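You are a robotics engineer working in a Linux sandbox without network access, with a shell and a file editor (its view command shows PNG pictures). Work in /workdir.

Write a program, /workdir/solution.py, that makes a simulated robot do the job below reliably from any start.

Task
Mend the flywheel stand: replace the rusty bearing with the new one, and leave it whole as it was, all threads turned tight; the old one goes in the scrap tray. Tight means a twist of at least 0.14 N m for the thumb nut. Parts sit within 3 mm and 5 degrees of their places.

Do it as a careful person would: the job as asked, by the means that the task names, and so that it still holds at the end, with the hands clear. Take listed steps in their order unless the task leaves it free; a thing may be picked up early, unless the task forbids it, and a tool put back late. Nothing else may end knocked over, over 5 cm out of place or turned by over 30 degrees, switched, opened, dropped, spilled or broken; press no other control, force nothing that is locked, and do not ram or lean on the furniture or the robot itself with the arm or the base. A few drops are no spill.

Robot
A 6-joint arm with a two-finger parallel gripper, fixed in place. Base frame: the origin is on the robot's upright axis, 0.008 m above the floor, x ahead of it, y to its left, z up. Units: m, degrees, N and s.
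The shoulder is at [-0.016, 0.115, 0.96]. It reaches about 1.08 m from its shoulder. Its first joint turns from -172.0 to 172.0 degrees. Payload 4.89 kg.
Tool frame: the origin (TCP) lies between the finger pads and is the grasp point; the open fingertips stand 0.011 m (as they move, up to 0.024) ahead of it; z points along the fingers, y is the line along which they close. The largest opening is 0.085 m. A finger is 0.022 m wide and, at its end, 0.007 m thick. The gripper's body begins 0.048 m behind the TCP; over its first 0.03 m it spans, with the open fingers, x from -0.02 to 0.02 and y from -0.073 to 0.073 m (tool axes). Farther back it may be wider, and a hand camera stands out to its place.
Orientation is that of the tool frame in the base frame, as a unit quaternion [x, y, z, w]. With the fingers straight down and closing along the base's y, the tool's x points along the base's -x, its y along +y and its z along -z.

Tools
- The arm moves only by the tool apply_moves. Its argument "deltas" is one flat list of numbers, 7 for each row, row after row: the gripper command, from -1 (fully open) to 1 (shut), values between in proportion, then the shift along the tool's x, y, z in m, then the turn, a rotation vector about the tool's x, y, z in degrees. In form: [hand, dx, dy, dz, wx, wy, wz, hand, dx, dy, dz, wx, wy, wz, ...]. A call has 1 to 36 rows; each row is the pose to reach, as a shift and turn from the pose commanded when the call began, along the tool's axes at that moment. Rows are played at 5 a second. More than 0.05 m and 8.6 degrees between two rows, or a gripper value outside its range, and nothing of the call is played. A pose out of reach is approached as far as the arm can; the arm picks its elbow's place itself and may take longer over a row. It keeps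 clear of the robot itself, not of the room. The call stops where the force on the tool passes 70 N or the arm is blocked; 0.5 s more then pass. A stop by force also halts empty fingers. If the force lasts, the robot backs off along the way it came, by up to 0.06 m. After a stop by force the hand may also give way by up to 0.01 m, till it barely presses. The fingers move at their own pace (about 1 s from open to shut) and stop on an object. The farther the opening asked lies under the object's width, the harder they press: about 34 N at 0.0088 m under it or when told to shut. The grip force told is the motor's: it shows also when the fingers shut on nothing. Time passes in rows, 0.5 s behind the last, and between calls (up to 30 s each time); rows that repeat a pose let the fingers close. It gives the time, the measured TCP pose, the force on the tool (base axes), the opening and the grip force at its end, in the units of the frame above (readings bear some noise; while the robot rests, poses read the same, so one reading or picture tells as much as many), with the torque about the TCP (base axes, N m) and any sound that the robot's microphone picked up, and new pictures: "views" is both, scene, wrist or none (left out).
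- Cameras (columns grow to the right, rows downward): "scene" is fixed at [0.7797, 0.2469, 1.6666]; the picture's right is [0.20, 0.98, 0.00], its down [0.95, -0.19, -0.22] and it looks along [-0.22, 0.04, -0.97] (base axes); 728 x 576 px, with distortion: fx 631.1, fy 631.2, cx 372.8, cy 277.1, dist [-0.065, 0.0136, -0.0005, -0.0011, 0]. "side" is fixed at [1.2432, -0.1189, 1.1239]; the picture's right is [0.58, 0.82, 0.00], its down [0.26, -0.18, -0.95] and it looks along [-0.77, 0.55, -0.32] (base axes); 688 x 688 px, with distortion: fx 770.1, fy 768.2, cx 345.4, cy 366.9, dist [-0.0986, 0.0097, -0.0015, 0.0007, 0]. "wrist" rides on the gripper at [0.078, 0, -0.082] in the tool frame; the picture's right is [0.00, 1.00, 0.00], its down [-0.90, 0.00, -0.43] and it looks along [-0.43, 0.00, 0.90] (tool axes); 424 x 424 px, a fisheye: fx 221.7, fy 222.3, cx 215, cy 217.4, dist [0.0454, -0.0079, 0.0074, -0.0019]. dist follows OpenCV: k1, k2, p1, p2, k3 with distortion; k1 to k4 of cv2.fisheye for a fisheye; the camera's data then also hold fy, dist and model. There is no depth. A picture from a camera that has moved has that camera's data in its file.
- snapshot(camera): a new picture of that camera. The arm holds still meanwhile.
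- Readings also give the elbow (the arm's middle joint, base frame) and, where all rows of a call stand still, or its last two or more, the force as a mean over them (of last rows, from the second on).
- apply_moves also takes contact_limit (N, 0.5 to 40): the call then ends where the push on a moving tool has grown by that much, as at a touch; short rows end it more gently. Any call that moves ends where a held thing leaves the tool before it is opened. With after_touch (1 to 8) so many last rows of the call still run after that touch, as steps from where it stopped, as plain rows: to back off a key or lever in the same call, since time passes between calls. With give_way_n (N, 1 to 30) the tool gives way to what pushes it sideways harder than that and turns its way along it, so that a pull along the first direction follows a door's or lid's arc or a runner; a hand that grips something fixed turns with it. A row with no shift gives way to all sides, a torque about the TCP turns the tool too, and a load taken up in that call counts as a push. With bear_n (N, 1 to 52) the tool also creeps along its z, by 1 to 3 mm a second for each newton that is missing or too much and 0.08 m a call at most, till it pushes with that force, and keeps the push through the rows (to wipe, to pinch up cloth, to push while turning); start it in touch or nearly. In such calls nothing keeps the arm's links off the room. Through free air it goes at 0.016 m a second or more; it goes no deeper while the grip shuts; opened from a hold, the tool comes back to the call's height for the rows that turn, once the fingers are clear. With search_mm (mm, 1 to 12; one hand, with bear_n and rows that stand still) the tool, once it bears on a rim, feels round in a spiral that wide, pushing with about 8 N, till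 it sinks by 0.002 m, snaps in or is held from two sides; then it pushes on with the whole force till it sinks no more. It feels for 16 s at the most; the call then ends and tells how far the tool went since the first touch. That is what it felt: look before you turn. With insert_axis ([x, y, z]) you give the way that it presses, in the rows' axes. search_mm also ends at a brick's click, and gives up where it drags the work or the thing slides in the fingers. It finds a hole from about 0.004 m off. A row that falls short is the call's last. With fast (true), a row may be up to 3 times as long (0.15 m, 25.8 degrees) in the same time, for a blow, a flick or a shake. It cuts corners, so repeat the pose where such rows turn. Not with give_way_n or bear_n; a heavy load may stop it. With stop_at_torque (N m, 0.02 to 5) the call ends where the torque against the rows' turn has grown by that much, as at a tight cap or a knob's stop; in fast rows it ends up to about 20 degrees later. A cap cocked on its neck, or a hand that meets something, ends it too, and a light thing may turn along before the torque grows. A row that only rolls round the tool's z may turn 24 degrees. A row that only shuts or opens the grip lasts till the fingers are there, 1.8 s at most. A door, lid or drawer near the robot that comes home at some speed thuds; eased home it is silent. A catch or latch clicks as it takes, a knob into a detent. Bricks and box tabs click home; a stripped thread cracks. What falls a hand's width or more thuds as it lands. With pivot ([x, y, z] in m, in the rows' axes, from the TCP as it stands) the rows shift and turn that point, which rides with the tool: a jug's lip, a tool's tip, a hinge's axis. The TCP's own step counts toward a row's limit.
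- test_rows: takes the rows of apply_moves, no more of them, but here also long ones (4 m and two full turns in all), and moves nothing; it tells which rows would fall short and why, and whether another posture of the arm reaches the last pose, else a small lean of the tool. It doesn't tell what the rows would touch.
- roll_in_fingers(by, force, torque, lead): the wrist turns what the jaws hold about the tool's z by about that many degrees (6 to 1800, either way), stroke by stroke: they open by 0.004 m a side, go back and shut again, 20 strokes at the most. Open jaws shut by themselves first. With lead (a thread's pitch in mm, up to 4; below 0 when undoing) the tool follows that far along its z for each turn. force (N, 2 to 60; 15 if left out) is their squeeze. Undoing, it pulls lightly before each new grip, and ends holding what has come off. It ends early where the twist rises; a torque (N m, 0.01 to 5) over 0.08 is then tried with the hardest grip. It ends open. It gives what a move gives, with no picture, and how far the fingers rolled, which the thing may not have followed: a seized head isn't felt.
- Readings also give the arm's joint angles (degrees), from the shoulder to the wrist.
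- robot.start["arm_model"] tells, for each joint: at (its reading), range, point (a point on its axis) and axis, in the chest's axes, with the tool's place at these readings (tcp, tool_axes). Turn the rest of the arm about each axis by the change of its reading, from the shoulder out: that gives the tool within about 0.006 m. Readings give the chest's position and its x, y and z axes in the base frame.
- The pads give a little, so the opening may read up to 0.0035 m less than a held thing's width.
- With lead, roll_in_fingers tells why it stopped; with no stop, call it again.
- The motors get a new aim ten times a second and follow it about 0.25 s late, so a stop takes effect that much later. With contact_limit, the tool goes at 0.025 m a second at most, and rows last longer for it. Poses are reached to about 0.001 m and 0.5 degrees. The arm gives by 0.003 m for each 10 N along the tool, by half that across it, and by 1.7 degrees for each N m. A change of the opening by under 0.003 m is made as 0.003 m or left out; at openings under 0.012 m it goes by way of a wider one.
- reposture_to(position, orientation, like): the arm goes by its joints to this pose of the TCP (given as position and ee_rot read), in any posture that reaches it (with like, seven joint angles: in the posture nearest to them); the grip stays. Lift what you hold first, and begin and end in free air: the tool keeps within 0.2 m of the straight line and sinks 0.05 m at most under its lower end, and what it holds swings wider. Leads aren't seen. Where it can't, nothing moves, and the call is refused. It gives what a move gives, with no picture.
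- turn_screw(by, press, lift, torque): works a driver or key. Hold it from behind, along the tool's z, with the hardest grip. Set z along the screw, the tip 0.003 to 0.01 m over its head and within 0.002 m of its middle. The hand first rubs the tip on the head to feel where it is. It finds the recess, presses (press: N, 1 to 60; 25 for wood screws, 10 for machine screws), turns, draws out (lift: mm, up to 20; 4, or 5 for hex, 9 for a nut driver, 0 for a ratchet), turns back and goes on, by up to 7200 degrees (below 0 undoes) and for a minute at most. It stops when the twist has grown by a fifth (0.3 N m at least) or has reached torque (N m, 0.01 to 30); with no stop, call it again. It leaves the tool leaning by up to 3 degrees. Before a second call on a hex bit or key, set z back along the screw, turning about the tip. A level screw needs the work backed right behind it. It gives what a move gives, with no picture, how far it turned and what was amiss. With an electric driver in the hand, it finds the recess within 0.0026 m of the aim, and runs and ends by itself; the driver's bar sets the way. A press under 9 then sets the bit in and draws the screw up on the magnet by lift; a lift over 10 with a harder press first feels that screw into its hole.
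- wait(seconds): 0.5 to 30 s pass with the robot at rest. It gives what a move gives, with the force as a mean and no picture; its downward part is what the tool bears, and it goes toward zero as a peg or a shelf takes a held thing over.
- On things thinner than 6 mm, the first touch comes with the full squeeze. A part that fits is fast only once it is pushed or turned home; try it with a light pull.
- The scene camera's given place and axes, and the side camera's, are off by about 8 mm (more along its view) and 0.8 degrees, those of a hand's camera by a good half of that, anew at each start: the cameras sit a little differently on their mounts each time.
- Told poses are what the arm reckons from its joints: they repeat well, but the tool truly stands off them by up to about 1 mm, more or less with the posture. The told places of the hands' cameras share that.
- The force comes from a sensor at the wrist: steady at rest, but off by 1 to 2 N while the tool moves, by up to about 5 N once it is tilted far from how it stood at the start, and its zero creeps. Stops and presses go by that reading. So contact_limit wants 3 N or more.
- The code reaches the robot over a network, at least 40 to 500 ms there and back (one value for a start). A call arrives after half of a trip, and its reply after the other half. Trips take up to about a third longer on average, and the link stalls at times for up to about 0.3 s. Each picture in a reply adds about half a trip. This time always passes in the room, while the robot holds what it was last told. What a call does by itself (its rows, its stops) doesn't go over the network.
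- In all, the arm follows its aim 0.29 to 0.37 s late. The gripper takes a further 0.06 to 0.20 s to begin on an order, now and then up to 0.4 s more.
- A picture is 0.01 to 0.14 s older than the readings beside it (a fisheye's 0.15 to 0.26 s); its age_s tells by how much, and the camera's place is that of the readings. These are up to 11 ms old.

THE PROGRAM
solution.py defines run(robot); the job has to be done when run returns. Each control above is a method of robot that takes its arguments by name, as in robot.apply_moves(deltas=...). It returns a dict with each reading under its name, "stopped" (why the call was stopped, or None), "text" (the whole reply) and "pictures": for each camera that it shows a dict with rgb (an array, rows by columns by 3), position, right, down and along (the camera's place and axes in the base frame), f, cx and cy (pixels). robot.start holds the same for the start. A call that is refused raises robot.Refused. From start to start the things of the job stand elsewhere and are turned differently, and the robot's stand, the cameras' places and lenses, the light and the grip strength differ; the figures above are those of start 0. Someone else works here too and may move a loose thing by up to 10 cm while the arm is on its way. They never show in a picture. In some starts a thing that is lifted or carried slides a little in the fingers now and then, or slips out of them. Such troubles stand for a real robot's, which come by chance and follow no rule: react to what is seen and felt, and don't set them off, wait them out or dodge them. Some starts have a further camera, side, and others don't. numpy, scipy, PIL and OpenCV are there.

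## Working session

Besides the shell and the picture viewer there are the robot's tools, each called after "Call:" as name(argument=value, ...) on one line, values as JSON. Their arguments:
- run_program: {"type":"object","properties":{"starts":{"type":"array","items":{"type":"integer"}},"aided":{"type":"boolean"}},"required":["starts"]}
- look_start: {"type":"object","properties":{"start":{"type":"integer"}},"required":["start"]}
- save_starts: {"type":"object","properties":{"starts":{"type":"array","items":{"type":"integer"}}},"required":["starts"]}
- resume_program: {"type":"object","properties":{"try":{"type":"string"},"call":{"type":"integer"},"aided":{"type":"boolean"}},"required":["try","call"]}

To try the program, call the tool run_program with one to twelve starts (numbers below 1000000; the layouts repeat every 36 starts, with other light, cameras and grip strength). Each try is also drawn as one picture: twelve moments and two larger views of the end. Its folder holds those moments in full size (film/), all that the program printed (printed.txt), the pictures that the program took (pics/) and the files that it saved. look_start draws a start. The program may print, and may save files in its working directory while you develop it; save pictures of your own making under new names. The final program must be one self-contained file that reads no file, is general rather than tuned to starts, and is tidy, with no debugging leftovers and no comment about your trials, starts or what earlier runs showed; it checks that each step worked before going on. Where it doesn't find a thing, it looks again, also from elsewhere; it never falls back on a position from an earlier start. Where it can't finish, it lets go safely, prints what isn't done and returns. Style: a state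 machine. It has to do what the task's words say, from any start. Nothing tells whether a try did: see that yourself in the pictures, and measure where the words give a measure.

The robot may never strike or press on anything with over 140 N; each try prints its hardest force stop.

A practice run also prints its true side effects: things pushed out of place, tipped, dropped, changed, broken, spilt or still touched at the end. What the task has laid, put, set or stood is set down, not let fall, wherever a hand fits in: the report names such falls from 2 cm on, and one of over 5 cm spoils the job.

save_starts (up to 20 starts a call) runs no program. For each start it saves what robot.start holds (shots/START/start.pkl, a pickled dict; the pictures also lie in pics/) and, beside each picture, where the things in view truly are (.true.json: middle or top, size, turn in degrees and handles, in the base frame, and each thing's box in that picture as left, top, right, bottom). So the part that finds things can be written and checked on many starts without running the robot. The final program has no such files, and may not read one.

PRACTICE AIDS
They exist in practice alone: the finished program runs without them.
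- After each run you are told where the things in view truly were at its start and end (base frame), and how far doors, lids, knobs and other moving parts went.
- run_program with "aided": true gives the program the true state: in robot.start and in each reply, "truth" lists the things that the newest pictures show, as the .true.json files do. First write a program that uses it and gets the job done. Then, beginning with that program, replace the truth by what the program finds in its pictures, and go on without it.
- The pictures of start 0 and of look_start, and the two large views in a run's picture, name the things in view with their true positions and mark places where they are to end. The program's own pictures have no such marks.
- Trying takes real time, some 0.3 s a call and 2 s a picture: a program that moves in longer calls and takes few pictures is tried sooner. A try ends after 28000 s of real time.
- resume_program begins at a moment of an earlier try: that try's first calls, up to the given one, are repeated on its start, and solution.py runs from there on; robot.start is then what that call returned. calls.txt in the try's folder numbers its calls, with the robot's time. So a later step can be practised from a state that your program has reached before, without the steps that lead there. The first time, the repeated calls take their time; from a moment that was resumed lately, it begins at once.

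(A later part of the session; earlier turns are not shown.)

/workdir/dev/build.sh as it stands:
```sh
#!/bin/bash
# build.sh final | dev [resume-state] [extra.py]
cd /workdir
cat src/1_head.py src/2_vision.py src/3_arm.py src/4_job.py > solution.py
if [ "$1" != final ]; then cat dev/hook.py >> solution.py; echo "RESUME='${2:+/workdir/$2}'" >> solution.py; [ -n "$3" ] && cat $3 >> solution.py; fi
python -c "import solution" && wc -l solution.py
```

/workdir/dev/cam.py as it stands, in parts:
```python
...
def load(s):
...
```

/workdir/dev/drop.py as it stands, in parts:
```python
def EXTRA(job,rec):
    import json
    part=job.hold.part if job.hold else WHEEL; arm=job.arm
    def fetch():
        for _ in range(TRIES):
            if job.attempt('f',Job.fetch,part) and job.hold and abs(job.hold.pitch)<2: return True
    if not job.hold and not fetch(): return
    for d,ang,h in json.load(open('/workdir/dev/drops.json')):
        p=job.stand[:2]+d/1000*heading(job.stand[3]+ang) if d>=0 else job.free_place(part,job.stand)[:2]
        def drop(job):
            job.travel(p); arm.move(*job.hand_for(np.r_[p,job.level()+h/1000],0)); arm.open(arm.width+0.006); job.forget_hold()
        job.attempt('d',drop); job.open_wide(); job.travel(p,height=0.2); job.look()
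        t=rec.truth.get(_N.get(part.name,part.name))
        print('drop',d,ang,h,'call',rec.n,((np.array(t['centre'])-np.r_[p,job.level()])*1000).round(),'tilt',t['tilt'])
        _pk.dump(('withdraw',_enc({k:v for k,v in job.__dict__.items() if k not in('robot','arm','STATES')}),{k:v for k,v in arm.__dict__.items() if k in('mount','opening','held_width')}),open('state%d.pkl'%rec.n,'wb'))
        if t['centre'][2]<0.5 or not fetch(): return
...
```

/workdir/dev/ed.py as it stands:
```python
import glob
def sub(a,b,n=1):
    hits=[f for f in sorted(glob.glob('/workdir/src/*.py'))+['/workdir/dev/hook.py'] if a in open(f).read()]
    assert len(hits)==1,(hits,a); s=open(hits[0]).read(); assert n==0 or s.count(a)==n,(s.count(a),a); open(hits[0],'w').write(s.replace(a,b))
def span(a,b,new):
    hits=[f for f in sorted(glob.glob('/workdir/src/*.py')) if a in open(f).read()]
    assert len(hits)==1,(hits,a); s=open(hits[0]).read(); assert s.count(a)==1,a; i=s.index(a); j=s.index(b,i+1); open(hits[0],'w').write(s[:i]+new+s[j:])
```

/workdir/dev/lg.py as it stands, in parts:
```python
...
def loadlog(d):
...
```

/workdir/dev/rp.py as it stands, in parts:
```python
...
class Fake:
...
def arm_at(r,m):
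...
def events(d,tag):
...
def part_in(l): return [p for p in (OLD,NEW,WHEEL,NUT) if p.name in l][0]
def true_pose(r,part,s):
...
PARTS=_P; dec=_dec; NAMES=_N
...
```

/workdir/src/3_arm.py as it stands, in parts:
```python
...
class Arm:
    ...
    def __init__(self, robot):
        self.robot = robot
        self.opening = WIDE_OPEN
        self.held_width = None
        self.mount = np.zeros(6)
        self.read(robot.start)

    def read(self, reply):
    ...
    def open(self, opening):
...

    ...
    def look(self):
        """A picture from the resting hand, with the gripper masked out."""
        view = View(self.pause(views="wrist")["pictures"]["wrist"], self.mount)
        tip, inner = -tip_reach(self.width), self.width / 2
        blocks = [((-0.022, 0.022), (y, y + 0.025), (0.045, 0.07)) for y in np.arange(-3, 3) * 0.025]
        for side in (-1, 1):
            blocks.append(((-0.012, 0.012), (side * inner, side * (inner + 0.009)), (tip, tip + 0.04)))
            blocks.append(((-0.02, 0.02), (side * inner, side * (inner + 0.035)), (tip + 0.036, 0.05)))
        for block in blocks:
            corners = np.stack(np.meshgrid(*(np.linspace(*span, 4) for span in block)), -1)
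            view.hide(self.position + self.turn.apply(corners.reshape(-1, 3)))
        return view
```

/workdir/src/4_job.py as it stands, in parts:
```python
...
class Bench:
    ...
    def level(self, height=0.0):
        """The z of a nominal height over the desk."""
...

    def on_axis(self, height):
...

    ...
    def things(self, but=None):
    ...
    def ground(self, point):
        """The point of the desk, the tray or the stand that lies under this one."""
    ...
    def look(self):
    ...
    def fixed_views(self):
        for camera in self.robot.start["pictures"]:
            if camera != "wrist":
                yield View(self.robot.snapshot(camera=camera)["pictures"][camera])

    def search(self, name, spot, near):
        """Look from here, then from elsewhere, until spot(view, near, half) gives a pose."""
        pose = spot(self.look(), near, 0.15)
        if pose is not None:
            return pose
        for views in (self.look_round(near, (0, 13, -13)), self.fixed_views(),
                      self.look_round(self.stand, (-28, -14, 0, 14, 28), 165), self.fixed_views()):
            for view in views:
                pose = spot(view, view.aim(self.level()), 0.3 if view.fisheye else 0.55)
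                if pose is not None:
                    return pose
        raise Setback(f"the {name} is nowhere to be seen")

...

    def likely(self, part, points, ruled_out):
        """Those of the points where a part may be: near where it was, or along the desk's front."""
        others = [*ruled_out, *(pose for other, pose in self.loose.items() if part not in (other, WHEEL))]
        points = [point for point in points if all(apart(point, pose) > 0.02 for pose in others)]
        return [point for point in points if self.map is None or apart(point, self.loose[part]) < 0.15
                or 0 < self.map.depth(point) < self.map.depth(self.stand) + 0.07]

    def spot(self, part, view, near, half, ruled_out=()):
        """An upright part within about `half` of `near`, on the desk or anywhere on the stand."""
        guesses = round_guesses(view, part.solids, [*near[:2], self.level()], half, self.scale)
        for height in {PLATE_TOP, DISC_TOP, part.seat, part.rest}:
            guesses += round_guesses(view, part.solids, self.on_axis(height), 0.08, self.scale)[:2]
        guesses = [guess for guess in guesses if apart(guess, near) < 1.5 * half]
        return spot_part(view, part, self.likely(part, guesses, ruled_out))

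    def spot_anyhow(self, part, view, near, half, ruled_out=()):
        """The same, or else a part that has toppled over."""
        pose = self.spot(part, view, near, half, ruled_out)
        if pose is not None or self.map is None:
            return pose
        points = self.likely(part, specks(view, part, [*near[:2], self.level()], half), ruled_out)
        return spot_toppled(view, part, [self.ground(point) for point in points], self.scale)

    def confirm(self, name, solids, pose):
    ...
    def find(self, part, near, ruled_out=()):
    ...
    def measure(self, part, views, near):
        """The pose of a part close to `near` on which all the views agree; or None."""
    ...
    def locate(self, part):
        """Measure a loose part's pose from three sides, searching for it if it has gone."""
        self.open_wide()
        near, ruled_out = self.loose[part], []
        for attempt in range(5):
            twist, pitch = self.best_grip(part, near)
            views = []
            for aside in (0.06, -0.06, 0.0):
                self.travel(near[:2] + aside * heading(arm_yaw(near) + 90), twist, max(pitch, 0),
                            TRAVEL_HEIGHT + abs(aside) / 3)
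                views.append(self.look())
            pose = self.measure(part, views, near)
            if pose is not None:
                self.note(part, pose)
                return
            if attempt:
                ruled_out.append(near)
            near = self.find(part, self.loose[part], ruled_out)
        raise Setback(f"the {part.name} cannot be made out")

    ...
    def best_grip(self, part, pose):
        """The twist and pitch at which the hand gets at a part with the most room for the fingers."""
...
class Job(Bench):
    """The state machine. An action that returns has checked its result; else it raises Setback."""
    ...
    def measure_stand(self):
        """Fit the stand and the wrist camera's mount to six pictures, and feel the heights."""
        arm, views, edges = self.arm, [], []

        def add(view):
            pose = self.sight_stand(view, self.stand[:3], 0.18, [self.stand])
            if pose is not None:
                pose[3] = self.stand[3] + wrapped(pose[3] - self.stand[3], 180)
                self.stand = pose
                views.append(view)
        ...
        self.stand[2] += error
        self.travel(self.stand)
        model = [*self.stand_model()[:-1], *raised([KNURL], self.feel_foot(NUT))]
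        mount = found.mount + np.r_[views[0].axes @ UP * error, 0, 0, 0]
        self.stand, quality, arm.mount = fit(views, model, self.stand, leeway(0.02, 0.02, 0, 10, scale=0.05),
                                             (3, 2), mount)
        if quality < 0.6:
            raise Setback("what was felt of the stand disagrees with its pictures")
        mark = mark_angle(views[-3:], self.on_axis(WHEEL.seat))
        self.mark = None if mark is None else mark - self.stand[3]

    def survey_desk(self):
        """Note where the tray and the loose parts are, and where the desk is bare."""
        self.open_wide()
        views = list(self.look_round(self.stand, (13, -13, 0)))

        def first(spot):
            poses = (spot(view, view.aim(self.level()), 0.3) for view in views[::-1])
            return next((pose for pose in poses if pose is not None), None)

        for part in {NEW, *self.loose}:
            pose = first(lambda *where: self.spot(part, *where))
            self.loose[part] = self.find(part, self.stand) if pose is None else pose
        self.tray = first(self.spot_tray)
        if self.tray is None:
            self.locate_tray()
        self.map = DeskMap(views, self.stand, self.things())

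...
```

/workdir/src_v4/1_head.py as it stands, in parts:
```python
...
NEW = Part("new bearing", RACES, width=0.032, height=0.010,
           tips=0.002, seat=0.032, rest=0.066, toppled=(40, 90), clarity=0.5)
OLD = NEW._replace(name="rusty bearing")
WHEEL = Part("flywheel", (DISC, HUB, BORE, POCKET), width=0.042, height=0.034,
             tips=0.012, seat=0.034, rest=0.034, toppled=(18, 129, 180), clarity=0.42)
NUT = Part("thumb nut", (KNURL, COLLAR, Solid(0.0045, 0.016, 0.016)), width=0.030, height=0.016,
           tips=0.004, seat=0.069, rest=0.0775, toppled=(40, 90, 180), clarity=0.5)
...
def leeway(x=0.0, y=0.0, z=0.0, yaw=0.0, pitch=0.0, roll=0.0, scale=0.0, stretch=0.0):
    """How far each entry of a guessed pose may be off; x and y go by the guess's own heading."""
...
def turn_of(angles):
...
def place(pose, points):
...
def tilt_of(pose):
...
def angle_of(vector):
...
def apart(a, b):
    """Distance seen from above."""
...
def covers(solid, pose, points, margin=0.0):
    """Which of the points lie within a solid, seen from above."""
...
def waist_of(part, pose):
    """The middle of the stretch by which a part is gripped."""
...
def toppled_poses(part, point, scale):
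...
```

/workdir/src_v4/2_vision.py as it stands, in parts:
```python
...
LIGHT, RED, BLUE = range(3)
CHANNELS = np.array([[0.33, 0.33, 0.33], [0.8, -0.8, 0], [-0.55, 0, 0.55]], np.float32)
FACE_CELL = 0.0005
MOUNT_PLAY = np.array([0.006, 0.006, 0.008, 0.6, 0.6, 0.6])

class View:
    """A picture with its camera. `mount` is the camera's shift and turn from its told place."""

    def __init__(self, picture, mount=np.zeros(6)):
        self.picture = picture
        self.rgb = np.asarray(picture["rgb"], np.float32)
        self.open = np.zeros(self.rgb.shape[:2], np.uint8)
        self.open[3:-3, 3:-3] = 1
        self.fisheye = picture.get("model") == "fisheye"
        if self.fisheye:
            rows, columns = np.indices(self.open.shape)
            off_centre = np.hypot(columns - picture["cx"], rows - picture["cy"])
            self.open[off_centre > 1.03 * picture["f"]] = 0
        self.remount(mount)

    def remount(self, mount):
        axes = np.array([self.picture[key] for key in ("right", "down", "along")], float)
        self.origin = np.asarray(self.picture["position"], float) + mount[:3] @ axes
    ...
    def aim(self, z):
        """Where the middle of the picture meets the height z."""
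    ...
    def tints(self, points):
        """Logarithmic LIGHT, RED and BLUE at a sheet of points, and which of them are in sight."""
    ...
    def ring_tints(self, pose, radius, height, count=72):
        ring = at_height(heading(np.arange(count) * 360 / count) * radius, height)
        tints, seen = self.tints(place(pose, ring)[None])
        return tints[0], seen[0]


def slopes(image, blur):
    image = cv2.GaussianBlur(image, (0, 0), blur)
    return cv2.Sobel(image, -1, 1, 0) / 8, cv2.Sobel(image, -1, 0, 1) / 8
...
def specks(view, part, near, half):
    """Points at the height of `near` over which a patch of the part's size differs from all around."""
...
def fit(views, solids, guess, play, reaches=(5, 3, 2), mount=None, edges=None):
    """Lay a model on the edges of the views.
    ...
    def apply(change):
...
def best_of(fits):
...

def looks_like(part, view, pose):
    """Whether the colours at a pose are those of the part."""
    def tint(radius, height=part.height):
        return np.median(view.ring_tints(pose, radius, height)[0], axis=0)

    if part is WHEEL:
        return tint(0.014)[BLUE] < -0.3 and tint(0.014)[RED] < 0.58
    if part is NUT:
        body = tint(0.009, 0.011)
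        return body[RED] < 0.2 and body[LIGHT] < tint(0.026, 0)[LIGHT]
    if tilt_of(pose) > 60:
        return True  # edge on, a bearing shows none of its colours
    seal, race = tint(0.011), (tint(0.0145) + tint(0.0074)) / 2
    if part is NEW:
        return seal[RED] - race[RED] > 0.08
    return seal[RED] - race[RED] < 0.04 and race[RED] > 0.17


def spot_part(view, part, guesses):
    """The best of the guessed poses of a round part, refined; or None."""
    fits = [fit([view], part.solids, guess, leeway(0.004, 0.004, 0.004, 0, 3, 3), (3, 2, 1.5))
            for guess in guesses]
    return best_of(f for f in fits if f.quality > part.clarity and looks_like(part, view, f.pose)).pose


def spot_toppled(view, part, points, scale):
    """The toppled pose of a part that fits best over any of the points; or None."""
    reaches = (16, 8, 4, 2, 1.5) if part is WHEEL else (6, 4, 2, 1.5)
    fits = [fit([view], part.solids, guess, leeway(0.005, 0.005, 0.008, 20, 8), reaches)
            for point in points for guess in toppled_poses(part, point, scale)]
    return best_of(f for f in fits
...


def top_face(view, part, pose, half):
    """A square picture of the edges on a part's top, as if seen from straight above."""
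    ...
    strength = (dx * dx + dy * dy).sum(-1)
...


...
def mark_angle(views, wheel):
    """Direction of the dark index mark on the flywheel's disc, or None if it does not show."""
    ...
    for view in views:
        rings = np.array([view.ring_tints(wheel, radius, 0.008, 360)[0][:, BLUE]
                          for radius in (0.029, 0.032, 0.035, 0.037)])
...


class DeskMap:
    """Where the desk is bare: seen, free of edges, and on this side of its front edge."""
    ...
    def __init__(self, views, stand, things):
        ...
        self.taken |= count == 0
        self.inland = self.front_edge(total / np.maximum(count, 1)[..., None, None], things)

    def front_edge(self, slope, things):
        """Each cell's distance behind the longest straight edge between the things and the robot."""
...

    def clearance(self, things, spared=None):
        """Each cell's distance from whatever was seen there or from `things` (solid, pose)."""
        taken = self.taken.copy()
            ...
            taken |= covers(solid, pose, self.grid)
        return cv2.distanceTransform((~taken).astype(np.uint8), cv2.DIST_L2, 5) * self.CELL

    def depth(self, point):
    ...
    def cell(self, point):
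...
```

View /workdir/v/a.jpg

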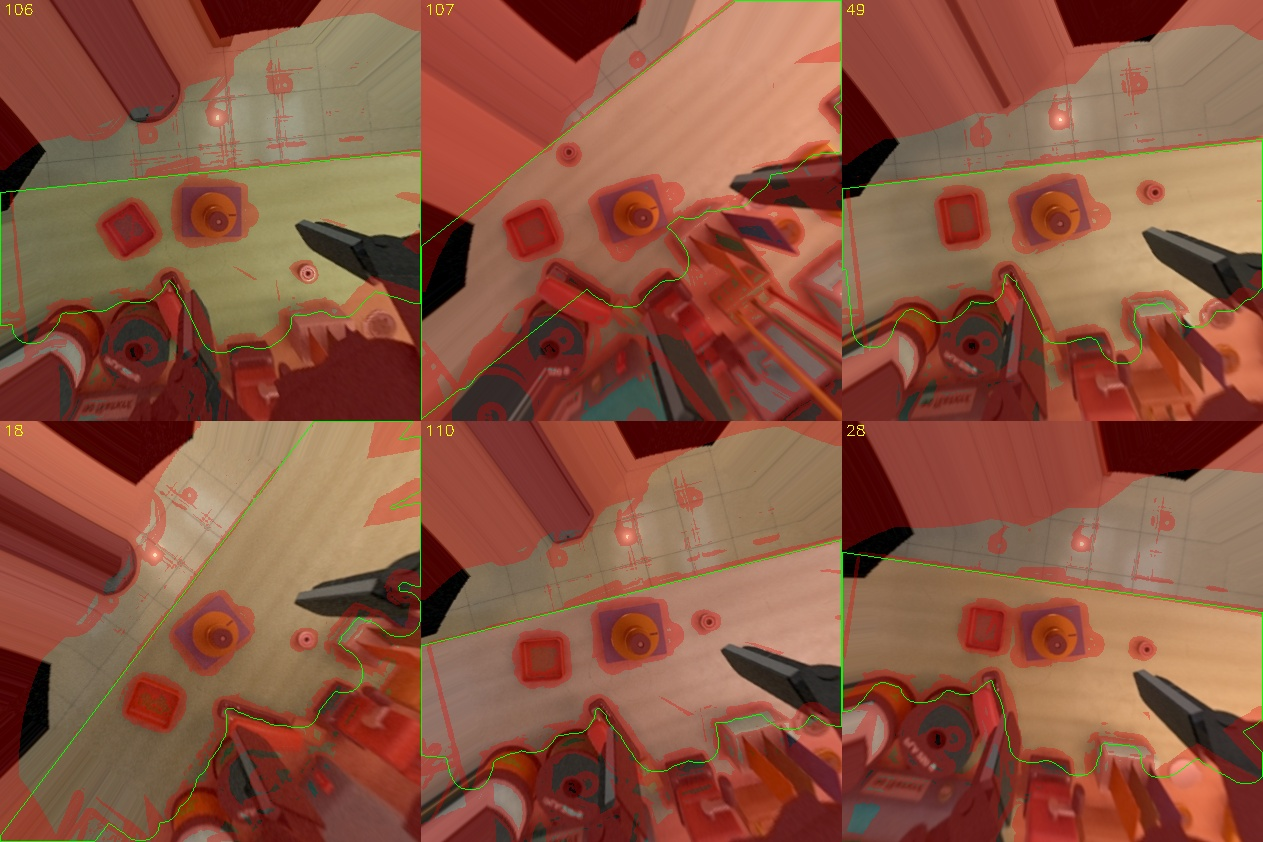

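```bash
cd /workdir && cat > dev/x.py <<'E'
from ed import *
sub('''    """A picture with its camera. `mount` is the camera's shift and turn from its told place."""

    def __init__(self, picture, mount=np.zeros(6)):
        self.picture = picture
''','''    """A picture with its camera.

    `mount` is the camera's shift and turn from its told place, `cast` the tints of a grey thing.
    """

    def __init__(self, picture, cast, mount=np.zeros(6)):
        self.picture = picture
        self.cast = cast
''')
span('''def looks_like(part, view, pose):''','''def spot_part(''','''def looks_like(part, view, pose):
    """Whether the colours at a pose are those of the part."""
    def tint(radius, height=part.height):
        return view.ring_tint(pose, radius, height) - view.cast

    if part is WHEEL:
        hub = tint(0.014)
        return -hub[BLUE] > max(0.15, 1.4 * hub[RED])
    if part is NUT:
        body = tint(*NUT_BODY)
        return body[RED] < 0.12 and abs(body[BLUE]) < 0.2 and body[LIGHT] < tint(0.026, 0)[LIGHT]
    if tilt_of(pose) > 60:
        return True  # edge on, a bearing shows none of its colours
    seal, race = tint(0.011), (tint(0.0145) + tint(0.0074)) / 2
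    if part is NEW:
        return seal[RED] - race[RED] > 0.07
    return seal[RED] - race[RED] < 0.04 and race[RED] > 0.11


''')
sub('''        return tints[0], seen[0]
''','''        return tints[0]

    def ring_tint(self, pose, radius, height):
        return np.median(self.ring_tints(pose, radius, height), axis=0)
''')
sub('''        tints, seen = self.tints(place(pose, ring)[None])
        return tints[0]
''','''        return self.tints(place(pose, ring)[None])[0][0]
''')
sub('''view.ring_tints(wheel, radius, 0.008, 360)[0][:, BLUE]''','''view.ring_tints(wheel, radius, 0.008, 360)[:, BLUE]''')
sub('''FACE_CELL = 0.0005
''','''NUT_BODY = 0.009, 0.011  # radius and height of a ring that shows the nut's own dark grey
FACE_CELL = 0.0005
''')
sub('''        self.mount = np.zeros(6)
''','''        self.mount = np.zeros(6)
        self.cast = np.zeros(3)
''')
sub('''["pictures"]["wrist"], self.mount)''','''["pictures"]["wrist"], self.cast, self.mount)''')
sub('''["pictures"][camera])''','''["pictures"][camera], self.arm.cast)''')
sub('''        """Fit the stand and the wrist camera's mount to six pictures, and feel the heights."""''','''        """Fit the stand and the wrist camera's mount and cast to six pictures; feel the heights."""''')
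sub('''        mark = mark_angle(views[-3:], self.on_axis(WHEEL.seat))
''','''        arm.cast = np.mean([view.ring_tint(self.on_axis(NUT.seat), *NUT_BODY) for view in views[-3:]], 0)
        mark = mark_angle(views[-3:], self.on_axis(WHEEL.seat))
''')
sub('''        self.inland = self.front_edge(total / np.maximum(count, 1)[..., None, None], things)
''','''        self.inland = self.front_edge(total / np.maximum(count, 1)[..., None, None], things)
        self.foreground = self.before_clutter(things)
''')
sub('''    def clearance(self, things, spared=None):
''','''    def before_clutter(self, things):
        """The cells along the desk's front, on the bare stretches that join it, and round the things."""
        bare = (self.distance_from(self.taken) > 0.012) & (self.inland > 0)
        patches = cv2.connectedComponents(bare.astype(np.uint8))[1]
        cells = bare & np.isin(patches, patches[self.inland < 0.05]) | (self.inland < 0.1)
        for solid, pose in things:
            cells |= covers(solid, pose, self.grid)
        return (self.distance_from(cells) < 0.04) & (self.inland > 0)

    def distance_from(self, cells):
        return cv2.distanceTransform((~cells).astype(np.uint8), cv2.DIST_L2, 5) * self.CELL

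    def clearance(self, things, spared=None):
''')
sub('''        return cv2.distanceTransform((~taken).astype(np.uint8), cv2.DIST_L2, 5) * self.CELL
''','''        return self.distance_from(taken)
''')
span('''    def likely(self, part, points, ruled_out):''','''    def spot(self''','''    def likely(self, part, points, ruled_out):
        """Those of the points where a part may be: not amid the clutter, nor where another one is."""
        others = [*ruled_out, *(pose for other, pose in self.loose.items() if part not in (other, WHEEL))]
        return [point for point in points if all(apart(point, pose) > 0.02 for pose in others)
                and (self.map is None or self.map.foreground[self.map.cell(point)])]

''')
sub('''        for attempt in range(5):
            twist, pitch = self.best_grip(part, near)''','''        for attempt in range(8):
            twist, pitch = self.best_grip(part, near)''')
sub('''            self.loose[part] = self.find(part, self.stand) if pose is None else pose
''','''            if pose is not None:
                self.loose[part] = pose
        if NEW not in self.loose:
            self.loose[NEW] = self.find(NEW, self.stand)
''')
sub("if k in('mount','opening','held_width')","if k in('mount','cast','opening','held_width')")
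E
cd dev && python x.py && cat > t37.py <<'E'
from rp import *
from rp import _last
from multiprocessing import Pool
cv2.setNumThreads(1)
S=pickle.load(open('sur.pkl','rb')); TH=pickle.load(open('things.pkl','rb'))
def bench(k):
    s=S[k]; b=Job(Fake(s['reps'][0])); b.robot.say=lambda *a:0; b.robot.truth={}; b.stand,b.tray,nb=TH[k]; b.loose={NEW:nb}; vs=[]
    for r in s['reps']:
        a=arm_at(r,s['m']); a.cast=s['ref']['nut']; vs.append(a.look())
    b.map=DeskMap(vs,b.stand,b.things()); return b,vs,nb
def one(k):
    b,vs,nb=bench(k); out=[]; hit=0; vs.append(View(S[k]['scene'],vs[0].cast))
    for i,v in enumerate(vs):
        h=0.3 if v.fisheye else 0.55
        p=b.spot(NEW,v,v.aim(b.level()),h); hit+=(p is not None and apart(p,nb)<0.04)<<i
        if i<2: continue
        for part in (NEW,NUT):
            p=b.spot_anyhow(part,v,v.aim(b.level()),h,[nb])
            if p is not None and apart(p,b.stand)>0.1 and apart(p,nb)>0.04: out.append((part.name[:5],i,round(tilt_of(p)),'q%.2f'%fit([v],part.solids,p,leeway(0.001,0.001),(1.5,)).quality,'tray%.2f room%.3f'%(apart(p,b.tray),b.map.distance_from(~b.map.taken)[b.map.cell(p)])))
    return k,hit,out
if __name__=='__main__':
    with Pool(2) as p: R=p.map(one,list(S))
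    print(' '.join('%d:%x'%(k,h) for k,h,_ in R))
    print(Counter((o[0],o[1],o[2]>8) for _,_,O in R for o in O))
    for k,h,o in R[::4]: print(k,o)
E
export OMP_NUM_THREADS=1 OPENBLAS_NUM_THREADS=1; time python t37.py | sed 's/np\.//g' | cut -c1-420
```

```text
2:f 10:d 5:e 4:e 6:e 7:e 11:f 12:f 13:e 15:f 17:e 19:e 20:e 22:e 23:f 25:e 24:f 26:e 18:e 21:b 27:e 28:e 29:f 31:f 3:e 32:f 33:e 34:2 35:f 39:e 41:f 43:e 44:e 49:e 47:a 56:e 59:f 60:f 64:6 68:f 100:6 73:e 101:f 102:e 103:f 104:e 105:f 106:c 107:d 108:e 109:e 110:f 111:e
Counter({('new b', 2, True): 43, ('new b', 3, True): 19})
2 [('new b', 2, 130, 'q0.90', 'tray0.16 room0.008')]
6 [('new b', 2, 90, 'q0.77', 'tray0.14 room0.020')]
13 [('new b', 2, 89, 'q0.80', 'tray0.27 room0.009')]
20 [('new b', 2, 63, 'q0.90', 'tray0.23 room0.006')]
24 [('new b', 2, 78, 'q0.71', 'tray0.19 room0.012'), ('new b', 3, 76, 'q0.97', 'tray0.13 room0.006')]
27 [('new b', 2, 125, 'q0.80', 'tray0.16 room0.018')]
3 [('new b', 2, 96, 'q0.70', 'tray0.18 room0.007')]
35 []
44 [('new b', 2, 64, 'q0.93', 'tray0.21 room0.008'), ('new b', 3, 96, 'q0.82', 'tray0.33 room0.000')]
59 [('new b', 2, 117, 'q0.74', 'tray0.16 room0.019'), ('new b', 3, 100, 'q0.82', 'tray0.15 room0.021')]
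100 [('new b', 2, 129, 'q0.91', 'tray0.13 room0.012'), ('new b', 3, 85, 'q0.80', 'tray0.09 room0.004')]
103 [('new b', 2, 94, 'q0.77', 'tray0.40 room0.011')]
107 [('new b', 3, 104, 'q0.75', 'tray0.44 room0.013')]
111 [('new b', 3, 101, 'q0.68', 'tray0.51 room0.010')]
real	4m12.483s
user	7m43.353s
sys	0m14.573s
```

```bash
cd /workdir/dev && cat > t38.py <<'E'
from rp import *
from rp import _fit
from t34 import fake_reply
np.set_printoptions(precision=2)
S=pickle.load(open('sur.pkl','rb')); C=[]
for d in sorted(glob.glob('/workdir/runs/0*')):
    k=int(d.split('start')[1])
    if not glob.glob(d+'/log.pkl') or k not in S: continue
    ev=[(n,l) for n,l in events(d,'# locate') if re.search(r'tilt (\d+)',l) and float(re.search(r'tilt ([\d.]+)',l).group(1))>12]
    if not ev: continue
    L=loadlog(d); first=int(re.search(r'^  (\d+) ',open(d+'/dev.txt').read(),re.M).group(1)); seen=set()
    for n,l in ev:
        part=part_in(l); i=n-first+1; reps=[r for _,_,r in L[:i+1] if (r.get('pictures') or {}).get('wrist')][-3:]
        tp,tl=true_pose(reps[-1],part,S[k]['st'][6])
        if tp is None or len(reps)<3 or (part.name,tl,round(tp[0],2)) in seen: continue
        seen.add((part.name,tl,round(tp[0],2))); C.append(dict(k=k,d=d[14:],part=part.name,reps=reps,tp=tp,tilt=tl))
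pickle.dump(C,open('top.pkl','wb')); print(Counter((c['part'],round(c['tilt'],-1)) for c in C))
E
python t38.py; cat > t39.py <<'E'
from t37 import *
from rp import _fit
np.set_printoptions(precision=2)
C=pickle.load(open('top.pkl','rb'))
def side(v,p):
    eye=turn_of(p[3:6]).inv().apply(v.origin-p[:3]); a=angle_of(eye)
    return np.median(v.ring_tints(p,0.016,0.005)[(round(a/5)+np.arange(-9,10))%72],0)-v.cast
def one(c):
    k=c['k']; b,_,nb=bench(k); part=PARTS[c['part']]; vs=[]
    for r in c['reps']:
        a=arm_at(r,S[k]['m']); a.cast=S[k]['ref']['nut']; vs.append(a.look())
    b.loose={part:c['tp']}; b.stack=[]
    p=b.measure(part,vs,c['tp'])
    if p is None: return '%s %s %s NONE'%(c['d'],part.name,c['tilt'])
    q=_fit(vs,part.solids,p,leeway(0.0005,0.0005),(1.5,)).quality
    t=side(vs[-1],p) if 'bear' in part.name else vs[-1].ring_tint(p,*(NUT_BODY if part is NUT else (0.014,0.034)))-vs[-1].cast
    return '%s %s %s->%d q%.2f %s'%(c['d'],part.name[:5],c['tilt'],tilt_of(p),q,t)
if __name__=='__main__':
    with Pool(2) as p: print('\n'.join(p.map(one,C)))
E
export OMP_NUM_THREADS=1 OPENBLAS_NUM_THREADS=1; python t39.py | sed 's/_start/s/' | cut -c1-70 | paste - - 
```

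```text
Traceback (most recent call last):
  File "/workdir/dev/t38.py", line 9, in <module>
    ev=[(n,l) for n,l in events(d,'# locate') if re.search(r'tilt (\d+)',l) and float(re.search(r'tilt ([\d.]+)',l).group(1))>12]
                         ~~~~~~^^^^^^^^^^^^^^
  File "/workdir/dev/rp.py", line 14, in events
    for l in open(d+'/dev.txt'):
             ~~~~^^^^^^^^^^^^^^
FileNotFoundError: [Errno 2] No such file or directory: '/workdir/runs/011_start18/dev.txt'
Traceback (most recent call last):
  File "/workdir/dev/t39.py", line 4, in <module>
    C=pickle.load(open('top.pkl','rb'))
                  ~~~~^^^^^^^^^^^^^^^^
FileNotFoundError: [Errno 2] No such file or directory: 'top.pkl'
```

```bash
cd /workdir/dev && sed -i "s|if not glob.glob(d+'/log.pkl') or|if not glob.glob(d+'/log.pkl') or not glob.glob(d+'/dev.txt') or|" t38.py && python t38.py; export OMP_NUM_THREADS=1 OPENBLAS_NUM_THREADS=1; python t39.py | sed 's/_start/s/' | cut -c1-70 | paste - - 
```

```text
Counter({('flywheel', 180): 14, ('flywheel', 130): 8, ('thumb nut', 90): 5, ('new bearing', 180): 3, ('thumb nut', 180): 1, ('flywheel', 20): 1})
022s22 thumb 90->89 q0.81 [-0.14 -0.    0.04]	023s22 thumb 90->90 q0.76 [-0.13 -0.    0.02]
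023s22 thumb 180->9 q0.92 [-0.07  0.01 -0.01]	023s22 thumb 90->89 q0.82 [-0.13 -0.01  0.  ]
023s22 thumb nut 90 NONE	025s22 thumb 90->90 q0.82 [-0.25  0.01 -0.02]
028s22 flywh 19->17 q0.77 [ 0.54  0.19 -1.03]	029s3 new b 180->0 q0.76 [ 0.44  0.52 -0.52]
029s3 new b 180->0 q0.88 [ 0.37  0.14 -0.19]	029s3 new b 180->0 q0.92 [ 0.21  0.13 -0.17]
030s3 flywh 180->180 q0.67 [ 0.24  0.16 -0.64]	030s3 flywh 129->129 q0.77 [ 0.29  0.19 -0.69]
032s33 flywh 180->176 q0.79 [-0.12  0.19 -0.82]	033s33 flywh 180->176 q0.72 [ 0.38  0.22 -0.95]
033s33 flywh 129->128 q0.85 [ 0.3   0.14 -0.77]	034s33 flywh 180->176 q0.78 [-0.11  0.18 -0.84]
034s33 flywh 129->129 q0.76 [ 0.4   0.13 -0.79]	035s33 flywh 180->176 q0.79 [-0.1   0.18 -0.85]
035s33 flywh 129->128 q0.70 [ 0.3   0.13 -0.81]	037s31 flywh 180->180 q0.67 [ 1.26  0.07 -0.44]
038s31 flywh 180->180 q0.68 [ 1.28  0.06 -0.44]	038s31 flywh 180->180 q0.82 [ 0.43  0.26 -0.75]
038s31 flywh 129->129 q0.86 [ 0.14  0.17 -0.63]	038s31 flywh 180->176 q0.87 [ 0.05  0.24 -0.74]
038s31 flywh 180->180 q0.71 [ 0.04  0.23 -0.73]	039s31 flywheel 129 NONE
039s31 flywh 180->179 q0.78 [-0.12  0.24 -0.71]	040s31 flywh 180->180 q0.78 [ 0.3   0.24 -0.71]
040s31 flywheel 129 NONE	040s31 flywh 129->129 q0.76 [ 0.12  0.19 -0.64]
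040s31 flywh 180->175 q0.60 [ 1.11  0.16 -0.61]	040s31 flywh 180->179 q0.82 [ 0.49  0.26 -0.77]
```

```bash
cd /workdir && cat > dev/x.py <<'E'
from ed import *
sub('''    if tilt_of(pose) > 60:
        return True  # edge on, a bearing shows none of its colours
''','')
span('''def spot_toppled(''','''def top_face(''','''def spot_toppled(view, part, points, scale, bare):
    """The toppled pose of a part that fits best over any of the points; or None."""
    def credible(pose):
        # Edge on, a bearing shows none of its colours, and any two edges side by side resemble it.
        edge_on = part in (OLD, NEW) and tilt_of(pose) > 60
        return bare(waist_of(part, pose)) if edge_on else looks_like(part, view, pose)

    reaches = (16, 8, 4, 2, 1.5) if part is WHEEL else (6, 4, 2, 1.5)
    fits = [fit([view], part.solids, guess, leeway(0.005, 0.005, 0.008, 20, 8), reaches)
            for point in points for guess in toppled_poses(part, point, scale)]
    return best_of(f for f in fits if f.quality > part.clarity + 0.15 and credible(f.pose)).pose


''')
sub('''        return spot_toppled(view, part, [self.ground(point) for point in points], self.scale)
''','''        room = self.map.clearance(self.things(but=part))
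        return spot_toppled(view, part, [self.ground(point) for point in points], self.scale,
                            bare=lambda point: room[self.map.cell(point)] > 0.003)
''')
E
cd dev && python x.py && cat > t40.py <<'E'
from t39 import *
for c in C:
    if (c['d'][:3],c['tilt']) not in(('023',90),('039',129),('040',129)): continue
    k=c['k']; b,_,nb=bench(k); part=PARTS[c['part']]; a=arm_at(c['reps'][-1],S[k]['m']); a.cast=S[k]['ref']['nut']; v=a.look()
    b.loose={part:c['tp']}; b.stack=[]
    pts=specks(v,part,[*c['tp'][:2],b.level()],0.04)
    f=best_of(fit([v],part.solids,g,leeway(0.005,0.005,0.008,20,8),(16,8,4,2,1.5) if part is WHEEL else (6,4,2,1.5)) for p in pts for g in toppled_poses(part,b.ground(p),b.scale))
    print(c['d'],c['tp'][:2],len(pts),len(b.likely(part,pts,())),'%.2f'%f.quality,f.pose is not None and (round(tilt_of(f.pose)),looks_like(part,v,f.pose),v.ring_tint(f.pose,*(NUT_BODY if part is NUT else (0.014,0.034)))-v.cast))
E
export OMP_NUM_THREADS=1 OPENBLAS_NUM_THREADS=1; python t40.py; sed -i 's/for part in (NEW,NUT):/for part in (NEW,OLD,NUT,WHEEL):/; s/apart(p,b.stand)>0.1 and/apart(p,b.stand)>0.1*(part in (NUT,WHEEL)) and/; s/for k,h,o in R\[::4\]: print(k,o)/for k,h,o in [r for r in R if r[2]][:14]: print(k,o)/; /%d:%x/d' t37.py; timeout 560 python t37.py | sed 's/np\.//g' | cut -c1-300
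```

```text
023_start22 [0.62 0.49] 1 1 0.85 (91, np.True_, array([-0.14, -0.  ,  0.02], dtype=float32))
023_start22 [0.61 0.5 ] 1 1 0.89 (91, np.True_, array([-0.12,  0.  , -0.01], dtype=float32))
023_start22 [0.63 0.48] 0 0 0.00 False
039_start31 [0.42 0.71] 1 1 0.50 (126, np.True_, array([ 0.54,  0.18, -0.64], dtype=float32))
040_start31 [0.4  0.82] 1 1 0.52 (119, np.True_, array([ 0.09,  0.2 , -0.65], dtype=float32))
040_start31 [0.66 0.76] 1 1 0.89 (129, np.True_, array([ 0.11,  0.19, -0.64], dtype=float32))
```

```bash
cd /workdir/dev && export OMP_NUM_THREADS=1 OPENBLAS_NUM_THREADS=1; sed -i 's/p.map(one,list(S))/p.map(one,list(S)[::2],1)/' t37.py; time timeout 570 python t37.py | sed 's/np\.//g' | cut -c1-300
```

```text
Counter({('rusty', 2, True): 8, ('flywh', 2, True): 5, ('rusty', 3, False): 2, ('new b', 3, True): 1, ('rusty', 3, True): 1})
2 [('rusty', 2, 43, 'q0.85', 'tray0.19 room0.013')]
5 [('flywh', 2, 139, 'q0.85', 'tray0.34 room0.000')]
17 [('rusty', 2, 47, 'q0.73', 'tray0.26 room0.012'), ('flywh', 2, 145, 'q0.81', 'tray0.33 room0.000'), ('rusty', 3, 1, 'q0.50', 'tray0.65 room0.000')]
23 [('flywh', 2, 142, 'q0.72', 'tray0.35 room0.002')]
18 [('rusty', 2, 57, 'q0.83', 'tray0.24 room0.010')]
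27 [('rusty', 2, 57, 'q0.85', 'tray0.21 room0.014')]
3 [('rusty', 2, 47, 'q0.80', 'tray0.18 room0.002')]
33 [('rusty', 2, 44, 'q0.61', 'tray0.23 room0.014'), ('rusty', 3, 1, 'q0.51', 'tray0.81 room0.000')]
41 [('flywh', 2, 143, 'q0.71', 'tray0.35 room0.002')]
44 [('rusty', 2, 47, 'q0.77', 'tray0.18 room0.002'), ('new b', 3, 96, 'q0.82', 'tray0.33 room0.000'), ('rusty', 3, 96, 'q0.82', 'tray0.33 room0.000')]
100 [('flywh', 2, 143, 'q0.41', 'tray0.21 room0.021')]
111 [('rusty', 2, 40, 'q0.45', 'tray0.18 room0.004')]
real	5m3.709s
user	9m25.839s
sys	0m13.976s
```

```bash
cd /workdir && cat > dev/x.py <<'E'
from ed import *
sub('''        self.foreground = self.before_clutter(things)
''','''        self.clutter = self.clutter_depth(things)
''')
span('''    def before_clutter(''','''    def distance_from(''','''    def clutter_depth(self, things):
        """Each cell's distance from the desk's front, the bare stretches that join it, or the things."""
        bare = (self.distance_from(self.taken) > 0.012) & (self.inland > 0)
        patches = cv2.connectedComponents(bare.astype(np.uint8))[1]
        cells = (bare & np.isin(patches, patches[self.inland < 0.05])) | (self.inland < 0.11)
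        for solid, pose in things:
            cells |= covers(solid, pose, self.grid, -0.03)
        return np.where(self.inland > 0, self.distance_from(cells), np.inf)

''')
span('''    def likely(self, part, points, ruled_out):''','''    def spot(self''','''    def likely(self, part, points, ruled_out, fringe=0.04):
        """Those of the points where a part may be: not deep in the clutter, nor where another one is."""
        others = [*ruled_out, *(pose for other, pose in self.loose.items() if part not in (other, WHEEL))]
        return [point for point in points if all(apart(point, pose) > 0.02 for pose in others)
                and (self.map is None or self.map.clutter[self.map.cell(point)] < fringe)]

''')
sub('''        points = self.likely(part, specks(view, part, [*near[:2], self.level()], half), ruled_out)
''','''        points = self.likely(part, specks(view, part, [*near[:2], self.level()], half), ruled_out, 0.015)
''')
E
cd dev && python x.py; export OMP_NUM_THREADS=1 OPENBLAS_NUM_THREADS=1; time timeout 570 python t37.py | sed 's/np\.//g' | cut -c1-300
```

```text
Counter({('rusty', 3, False): 2, ('new b', 3, True): 1, ('rusty', 3, True): 1, ('flywh', 2, True): 1})
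17 [('rusty', 3, 1, 'q0.50', 'tray0.65 room0.000')]
33 [('rusty', 3, 1, 'q0.51', 'tray0.81 room0.000')]
44 [('new b', 3, 96, 'q0.82', 'tray0.33 room0.000'), ('rusty', 3, 96, 'q0.82', 'tray0.33 room0.000')]
100 [('flywh', 2, 143, 'q0.41', 'tray0.21 room0.021')]
real	3m55.407s
user	7m14.182s
sys	0m13.020s
```

Call:
save_starts(starts=[200,201,202,203,204,205,206,207,208,209,210,211,212,213,214,215,216,217,218,219])

```text
shots/200: start.pkl, pics/000_scene.true.json, pics/000_wrist.true.json, pics/000_side.true.json
shots/201: start.pkl, pics/000_scene.true.json, pics/000_wrist.true.json, pics/000_side.true.json
shots/202: start.pkl, pics/000_scene.true.json, pics/000_wrist.true.json, pics/000_side.true.json
shots/203: start.pkl, pics/000_scene.true.json, pics/000_wrist.true.json, pics/000_side.true.json
shots/204: start.pkl, pics/000_scene.true.json, pics/000_wrist.true.json, pics/000_side.true.json
shots/205: start.pkl, pics/000_scene.true.json, pics/000_wrist.true.json, pics/000_side.true.json
shots/206: start.pkl, pics/000_scene.true.json, pics/000_wrist.true.json, pics/000_side.true.json
shots/207: start.pkl, pics/000_scene.true.json, pics/000_wrist.true.json, pics/000_side.true.json
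shots/208: start.pkl, pics/000_scene.true.json, pics/000_wrist.true.json, pics/000_side.true.json
shots/209: start.pkl, pics/000_scene.true.json, pics/000_wrist.true.json, pics/000_side.true.json
shots/210: start.pkl, pics/000_scene.true.json, pics/000_wrist.true.json, pics/000_side.true.json
shots/211: start.pkl, pics/000_scene.true.json, pics/000_wrist.true.json, pics/000_side.true.json
shots/212: start.pkl, pics/000_scene.true.json, pics/000_wrist.true.json, pics/000_side.true.json
shots/213: start.pkl, pics/000_scene.true.json, pics/000_wrist.true.json, pics/000_side.true.json
shots/214: start.pkl, pics/000_scene.true.json, pics/000_wrist.true.json, pics/000_side.true.json
shots/215: start.pkl, pics/000_scene.true.json, pics/000_wrist.true.json, pics/000_side.true.json
shots/216: start.pkl, pics/000_scene.true.json, pics/000_wrist.true.json, pics/000_side.true.json
shots/217: start.pkl, pics/000_scene.true.json, pics/000_wrist.true.json, pics/000_side.true.json
shots/218: start.pkl, pics/000_scene.true.json, pics/000_wrist.true.json, pics/000_side.true.json
shots/219: start.pkl, pics/000_scene.true.json, pics/000_wrist.true.json, pics/000_side.true.json
```

Call:
save_starts(starts=[220,221,222,223,224,225,226,227,228,229,230,231,232,233,234,235,236,237,238,239])

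```text
shots/220: start.pkl, pics/000_scene.true.json, pics/000_wrist.true.json, pics/000_side.true.json
shots/221: start.pkl, pics/000_scene.true.json, pics/000_wrist.true.json, pics/000_side.true.json
shots/222: start.pkl, pics/000_scene.true.json, pics/000_wrist.true.json, pics/000_side.true.json
shots/223: start.pkl, pics/000_scene.true.json, pics/000_wrist.true.json, pics/000_side.true.json
shots/224: start.pkl, pics/000_scene.true.json, pics/000_wrist.true.json, pics/000_side.true.json
shots/225: start.pkl, pics/000_scene.true.json, pics/000_wrist.true.json, pics/000_side.true.json
shots/226: start.pkl, pics/000_scene.true.json, pics/000_wrist.true.json, pics/000_side.true.json
shots/227: start.pkl, pics/000_scene.true.json, pics/000_wrist.true.json, pics/000_side.true.json
shots/228: start.pkl, pics/000_scene.true.json, pics/000_wrist.true.json, pics/000_side.true.json
shots/229: start.pkl, pics/000_scene.true.json, pics/000_wrist.true.json, pics/000_side.true.json
shots/230: start.pkl, pics/000_scene.true.json, pics/000_wrist.true.json, pics/000_side.true.json
shots/231: start.pkl, pics/000_scene.true.json, pics/000_wrist.true.json, pics/000_side.true.json
shots/232: start.pkl, pics/000_scene.true.json, pics/000_wrist.true.json, pics/000_side.true.json
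shots/233: start.pkl, pics/000_scene.true.json, pics/000_wrist.true.json, pics/000_side.true.json
shots/234: start.pkl, pics/000_scene.true.json, pics/000_wrist.true.json, pics/000_side.true.json
shots/235: start.pkl, pics/000_scene.true.json, pics/000_wrist.true.json, pics/000_side.true.json
shots/236: start.pkl, pics/000_scene.true.json, pics/000_wrist.true.json, pics/000_side.true.json
shots/237: start.pkl, pics/000_scene.true.json, pics/000_wrist.true.json, pics/000_side.true.json
shots/238: start.pkl, pics/000_scene.true.json, pics/000_wrist.true.json, pics/000_side.true.json
shots/239: start.pkl, pics/000_scene.true.json, pics/000_wrist.true.json, pics/000_side.true.json
```

Call:
save_starts(starts=[240,241,242,243,244,245,246,247,248,249,250,251,252,253,254,255,256,257,258,259])

```text
shots/240: start.pkl, pics/000_scene.true.json, pics/000_wrist.true.json, pics/000_side.true.json
shots/241: start.pkl, pics/000_scene.true.json, pics/000_wrist.true.json, pics/000_side.true.json
shots/242: start.pkl, pics/000_scene.true.json, pics/000_wrist.true.json, pics/000_side.true.json
shots/243: start.pkl, pics/000_scene.true.json, pics/000_wrist.true.json, pics/000_side.true.json
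shots/244: start.pkl, pics/000_scene.true.json, pics/000_wrist.true.json, pics/000_side.true.json
shots/245: start.pkl, pics/000_scene.true.json, pics/000_wrist.true.json, pics/000_side.true.json
shots/246: start.pkl, pics/000_scene.true.json, pics/000_wrist.true.json, pics/000_side.true.json
shots/247: start.pkl, pics/000_scene.true.json, pics/000_wrist.true.json, pics/000_side.true.json
shots/248: start.pkl, pics/000_scene.true.json, pics/000_wrist.true.json, pics/000_side.true.json
shots/249: start.pkl, pics/000_scene.true.json, pics/000_wrist.true.json, pics/000_side.true.json
shots/250: start.pkl, pics/000_scene.true.json, pics/000_wrist.true.json, pics/000_side.true.json
shots/251: start.pkl, pics/000_scene.true.json, pics/000_wrist.true.json, pics/000_side.true.json
shots/252: start.pkl, pics/000_scene.true.json, pics/000_wrist.true.json, pics/000_side.true.json
shots/253: start.pkl, pics/000_scene.true.json, pics/000_wrist.true.json, pics/000_side.true.json
shots/254: start.pkl, pics/000_scene.true.json, pics/000_wrist.true.json, pics/000_side.true.json
shots/255: start.pkl, pics/000_scene.true.json, pics/000_wrist.true.json, pics/000_side.true.json
shots/256: start.pkl, pics/000_scene.true.json, pics/000_wrist.true.json, pics/000_side.true.json
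shots/257: start.pkl, pics/000_scene.true.json, pics/000_wrist.true.json, pics/000_side.true.json
shots/258: start.pkl, pics/000_scene.true.json, pics/000_wrist.true.json, pics/000_side.true.json
shots/259: start.pkl, pics/000_scene.true.json, pics/000_wrist.true.json, pics/000_side.true.json
```

Call:
save_starts(starts=[260,261,262,263,264,265,266,267,268,269,270,271,272,273,274,275,276,277,278,279])

```text
shots/260: start.pkl, pics/000_scene.true.json, pics/000_wrist.true.json, pics/000_side.true.json
shots/261: start.pkl, pics/000_scene.true.json, pics/000_wrist.true.json, pics/000_side.true.json
shots/262: start.pkl, pics/000_scene.true.json, pics/000_wrist.true.json, pics/000_side.true.json
shots/263: start.pkl, pics/000_scene.true.json, pics/000_wrist.true.json, pics/000_side.true.json
shots/264: start.pkl, pics/000_scene.true.json, pics/000_wrist.true.json, pics/000_side.true.json
shots/265: start.pkl, pics/000_scene.true.json, pics/000_wrist.true.json, pics/000_side.true.json
shots/266: start.pkl, pics/000_scene.true.json, pics/000_wrist.true.json, pics/000_side.true.json
shots/267: start.pkl, pics/000_scene.true.json, pics/000_wrist.true.json, pics/000_side.true.json
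shots/268: start.pkl, pics/000_scene.true.json, pics/000_wrist.true.json, pics/000_side.true.json
shots/269: start.pkl, pics/000_scene.true.json, pics/000_wrist.true.json, pics/000_side.true.json
shots/270: start.pkl, pics/000_scene.true.json, pics/000_wrist.true.json, pics/000_side.true.json
shots/271: start.pkl, pics/000_scene.true.json, pics/000_wrist.true.json, pics/000_side.true.json
shots/272: start.pkl, pics/000_scene.true.json, pics/000_wrist.true.json, pics/000_side.true.json
shots/273: start.pkl, pics/000_scene.true.json, pics/000_wrist.true.json, pics/000_side.true.json
shots/274: start.pkl, pics/000_scene.true.json, pics/000_wrist.true.json, pics/000_side.true.json
shots/275: start.pkl, pics/000_scene.true.json, pics/000_wrist.true.json, pics/000_side.true.json
shots/276: start.pkl, pics/000_scene.true.json, pics/000_wrist.true.json, pics/000_side.true.json
shots/277: start.pkl, pics/000_scene.true.json, pics/000_wrist.true.json, pics/000_side.true.json
shots/278: start.pkl, pics/000_scene.true.json, pics/000_wrist.true.json, pics/000_side.true.json
shots/279: start.pkl, pics/000_scene.true.json, pics/000_wrist.true.json, pics/000_side.true.json
```

```bash
cd /workdir/dev && cat > t41.py <<'E'
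from rp import *
rows=[]
for d in glob.glob('/workdir/shots/*')+glob.glob('/workdir/runs/046*'):
    k=int(re.search(r'(\d+)$',d).group(1)); im=cv2.imread(d+'/pics/000_wrist.png')[...,::-1].astype(np.float32)
    body=im[375:410,170:260]; floor=im[60:240,110:300]
    t=np.log(floor+12)@CHANNELS.T; med=np.median(t,(0,1))
    g=im.mean(-1); noise=np.median(abs(g-cv2.GaussianBlur(g,(0,0),1.5))[375:410,170:260])*1.48
    c=im[...,0]-im[...,1]; cn=np.std(cv2.GaussianBlur(c,(0,0),1)[375:410,170:260])
    def grad(s): a=cv2.GaussianBlur(g,(0,0),s); return np.hypot(cv2.Sobel(a,-1,1,0),cv2.Sobel(a,-1,0,1))[240:340,60:370]
    a,b=grad(0.3),grad(2); m=b>np.percentile(b,97); sharp=np.median(cv2.dilate(a,np.ones((3,3)))[m]/b[m])
    rows.append((k,*med,body.mean(),noise,cn,sharp))
R=np.array(rows)
for c,n in enumerate(['light','red','blue','body','noise','cnoise','sharp'],1):
    o=R[np.argsort(R[:,c])]; print(n,' '.join('%d:%.2f'%(r[0],r[c]) for r in [*o[:5],o[len(o)//2],*o[-5:]]),'| 106: %.2f 107: %.2f'%(R[R[:,0]==106][0,c],R[R[:,0]==107][0,c]))
E
python t41.py
```

```text
light 271:4.27 30:4.44 24:4.45 220:4.47 26:4.47 34:4.61 276:4.88 215:4.92 14:4.95 9:4.96 2:4.98 | 106: 4.58 107: 4.47
red 240:0.04 106:0.05 9:0.05 260:0.06 216:0.06 275:0.15 278:0.24 223:0.25 11:0.25 270:0.28 107:0.28 | 106: 0.05 107: 0.28
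blue 278:-0.39 24:-0.39 38:-0.35 266:-0.34 235:-0.33 4:-0.24 269:-0.15 226:-0.15 249:-0.15 201:-0.14 10:-0.12 | 106: -0.20 107: -0.30
body 217:10.71 271:10.88 105:11.19 100:11.57 234:12.15 3:21.33 232:58.90 24:63.93 219:68.92 11:89.42 107:97.78 | 106: 13.24 107: 97.78
noise 100:0.49 252:0.51 35:0.53 210:0.53 222:0.54 33:1.27 209:3.10 242:3.37 232:3.81 270:4.08 11:4.61 | 106: 1.33 107: 2.46
cnoise 277:0.33 255:0.34 100:0.36 5:0.38 35:0.39 214:0.70 11:21.78 209:22.89 232:26.86 270:29.72 107:36.11 | 106: 1.01 107: 36.11
sharp 102:1.97 258:2.01 236:2.05 221:2.08 209:2.09 26:2.66 1:3.18 35:3.18 262:3.18 232:3.20 31:3.20 | 106: 2.95 107: 2.24
```

```bash
cd /workdir && cat src/*.py | awk 'length>110{print FNR": "length": "$0}'; dev/build.sh dev; df -h /workdir | tail -1
```

```text
1634 solution.py
/dev/vda        252G  7.6G   74G  10% /
```

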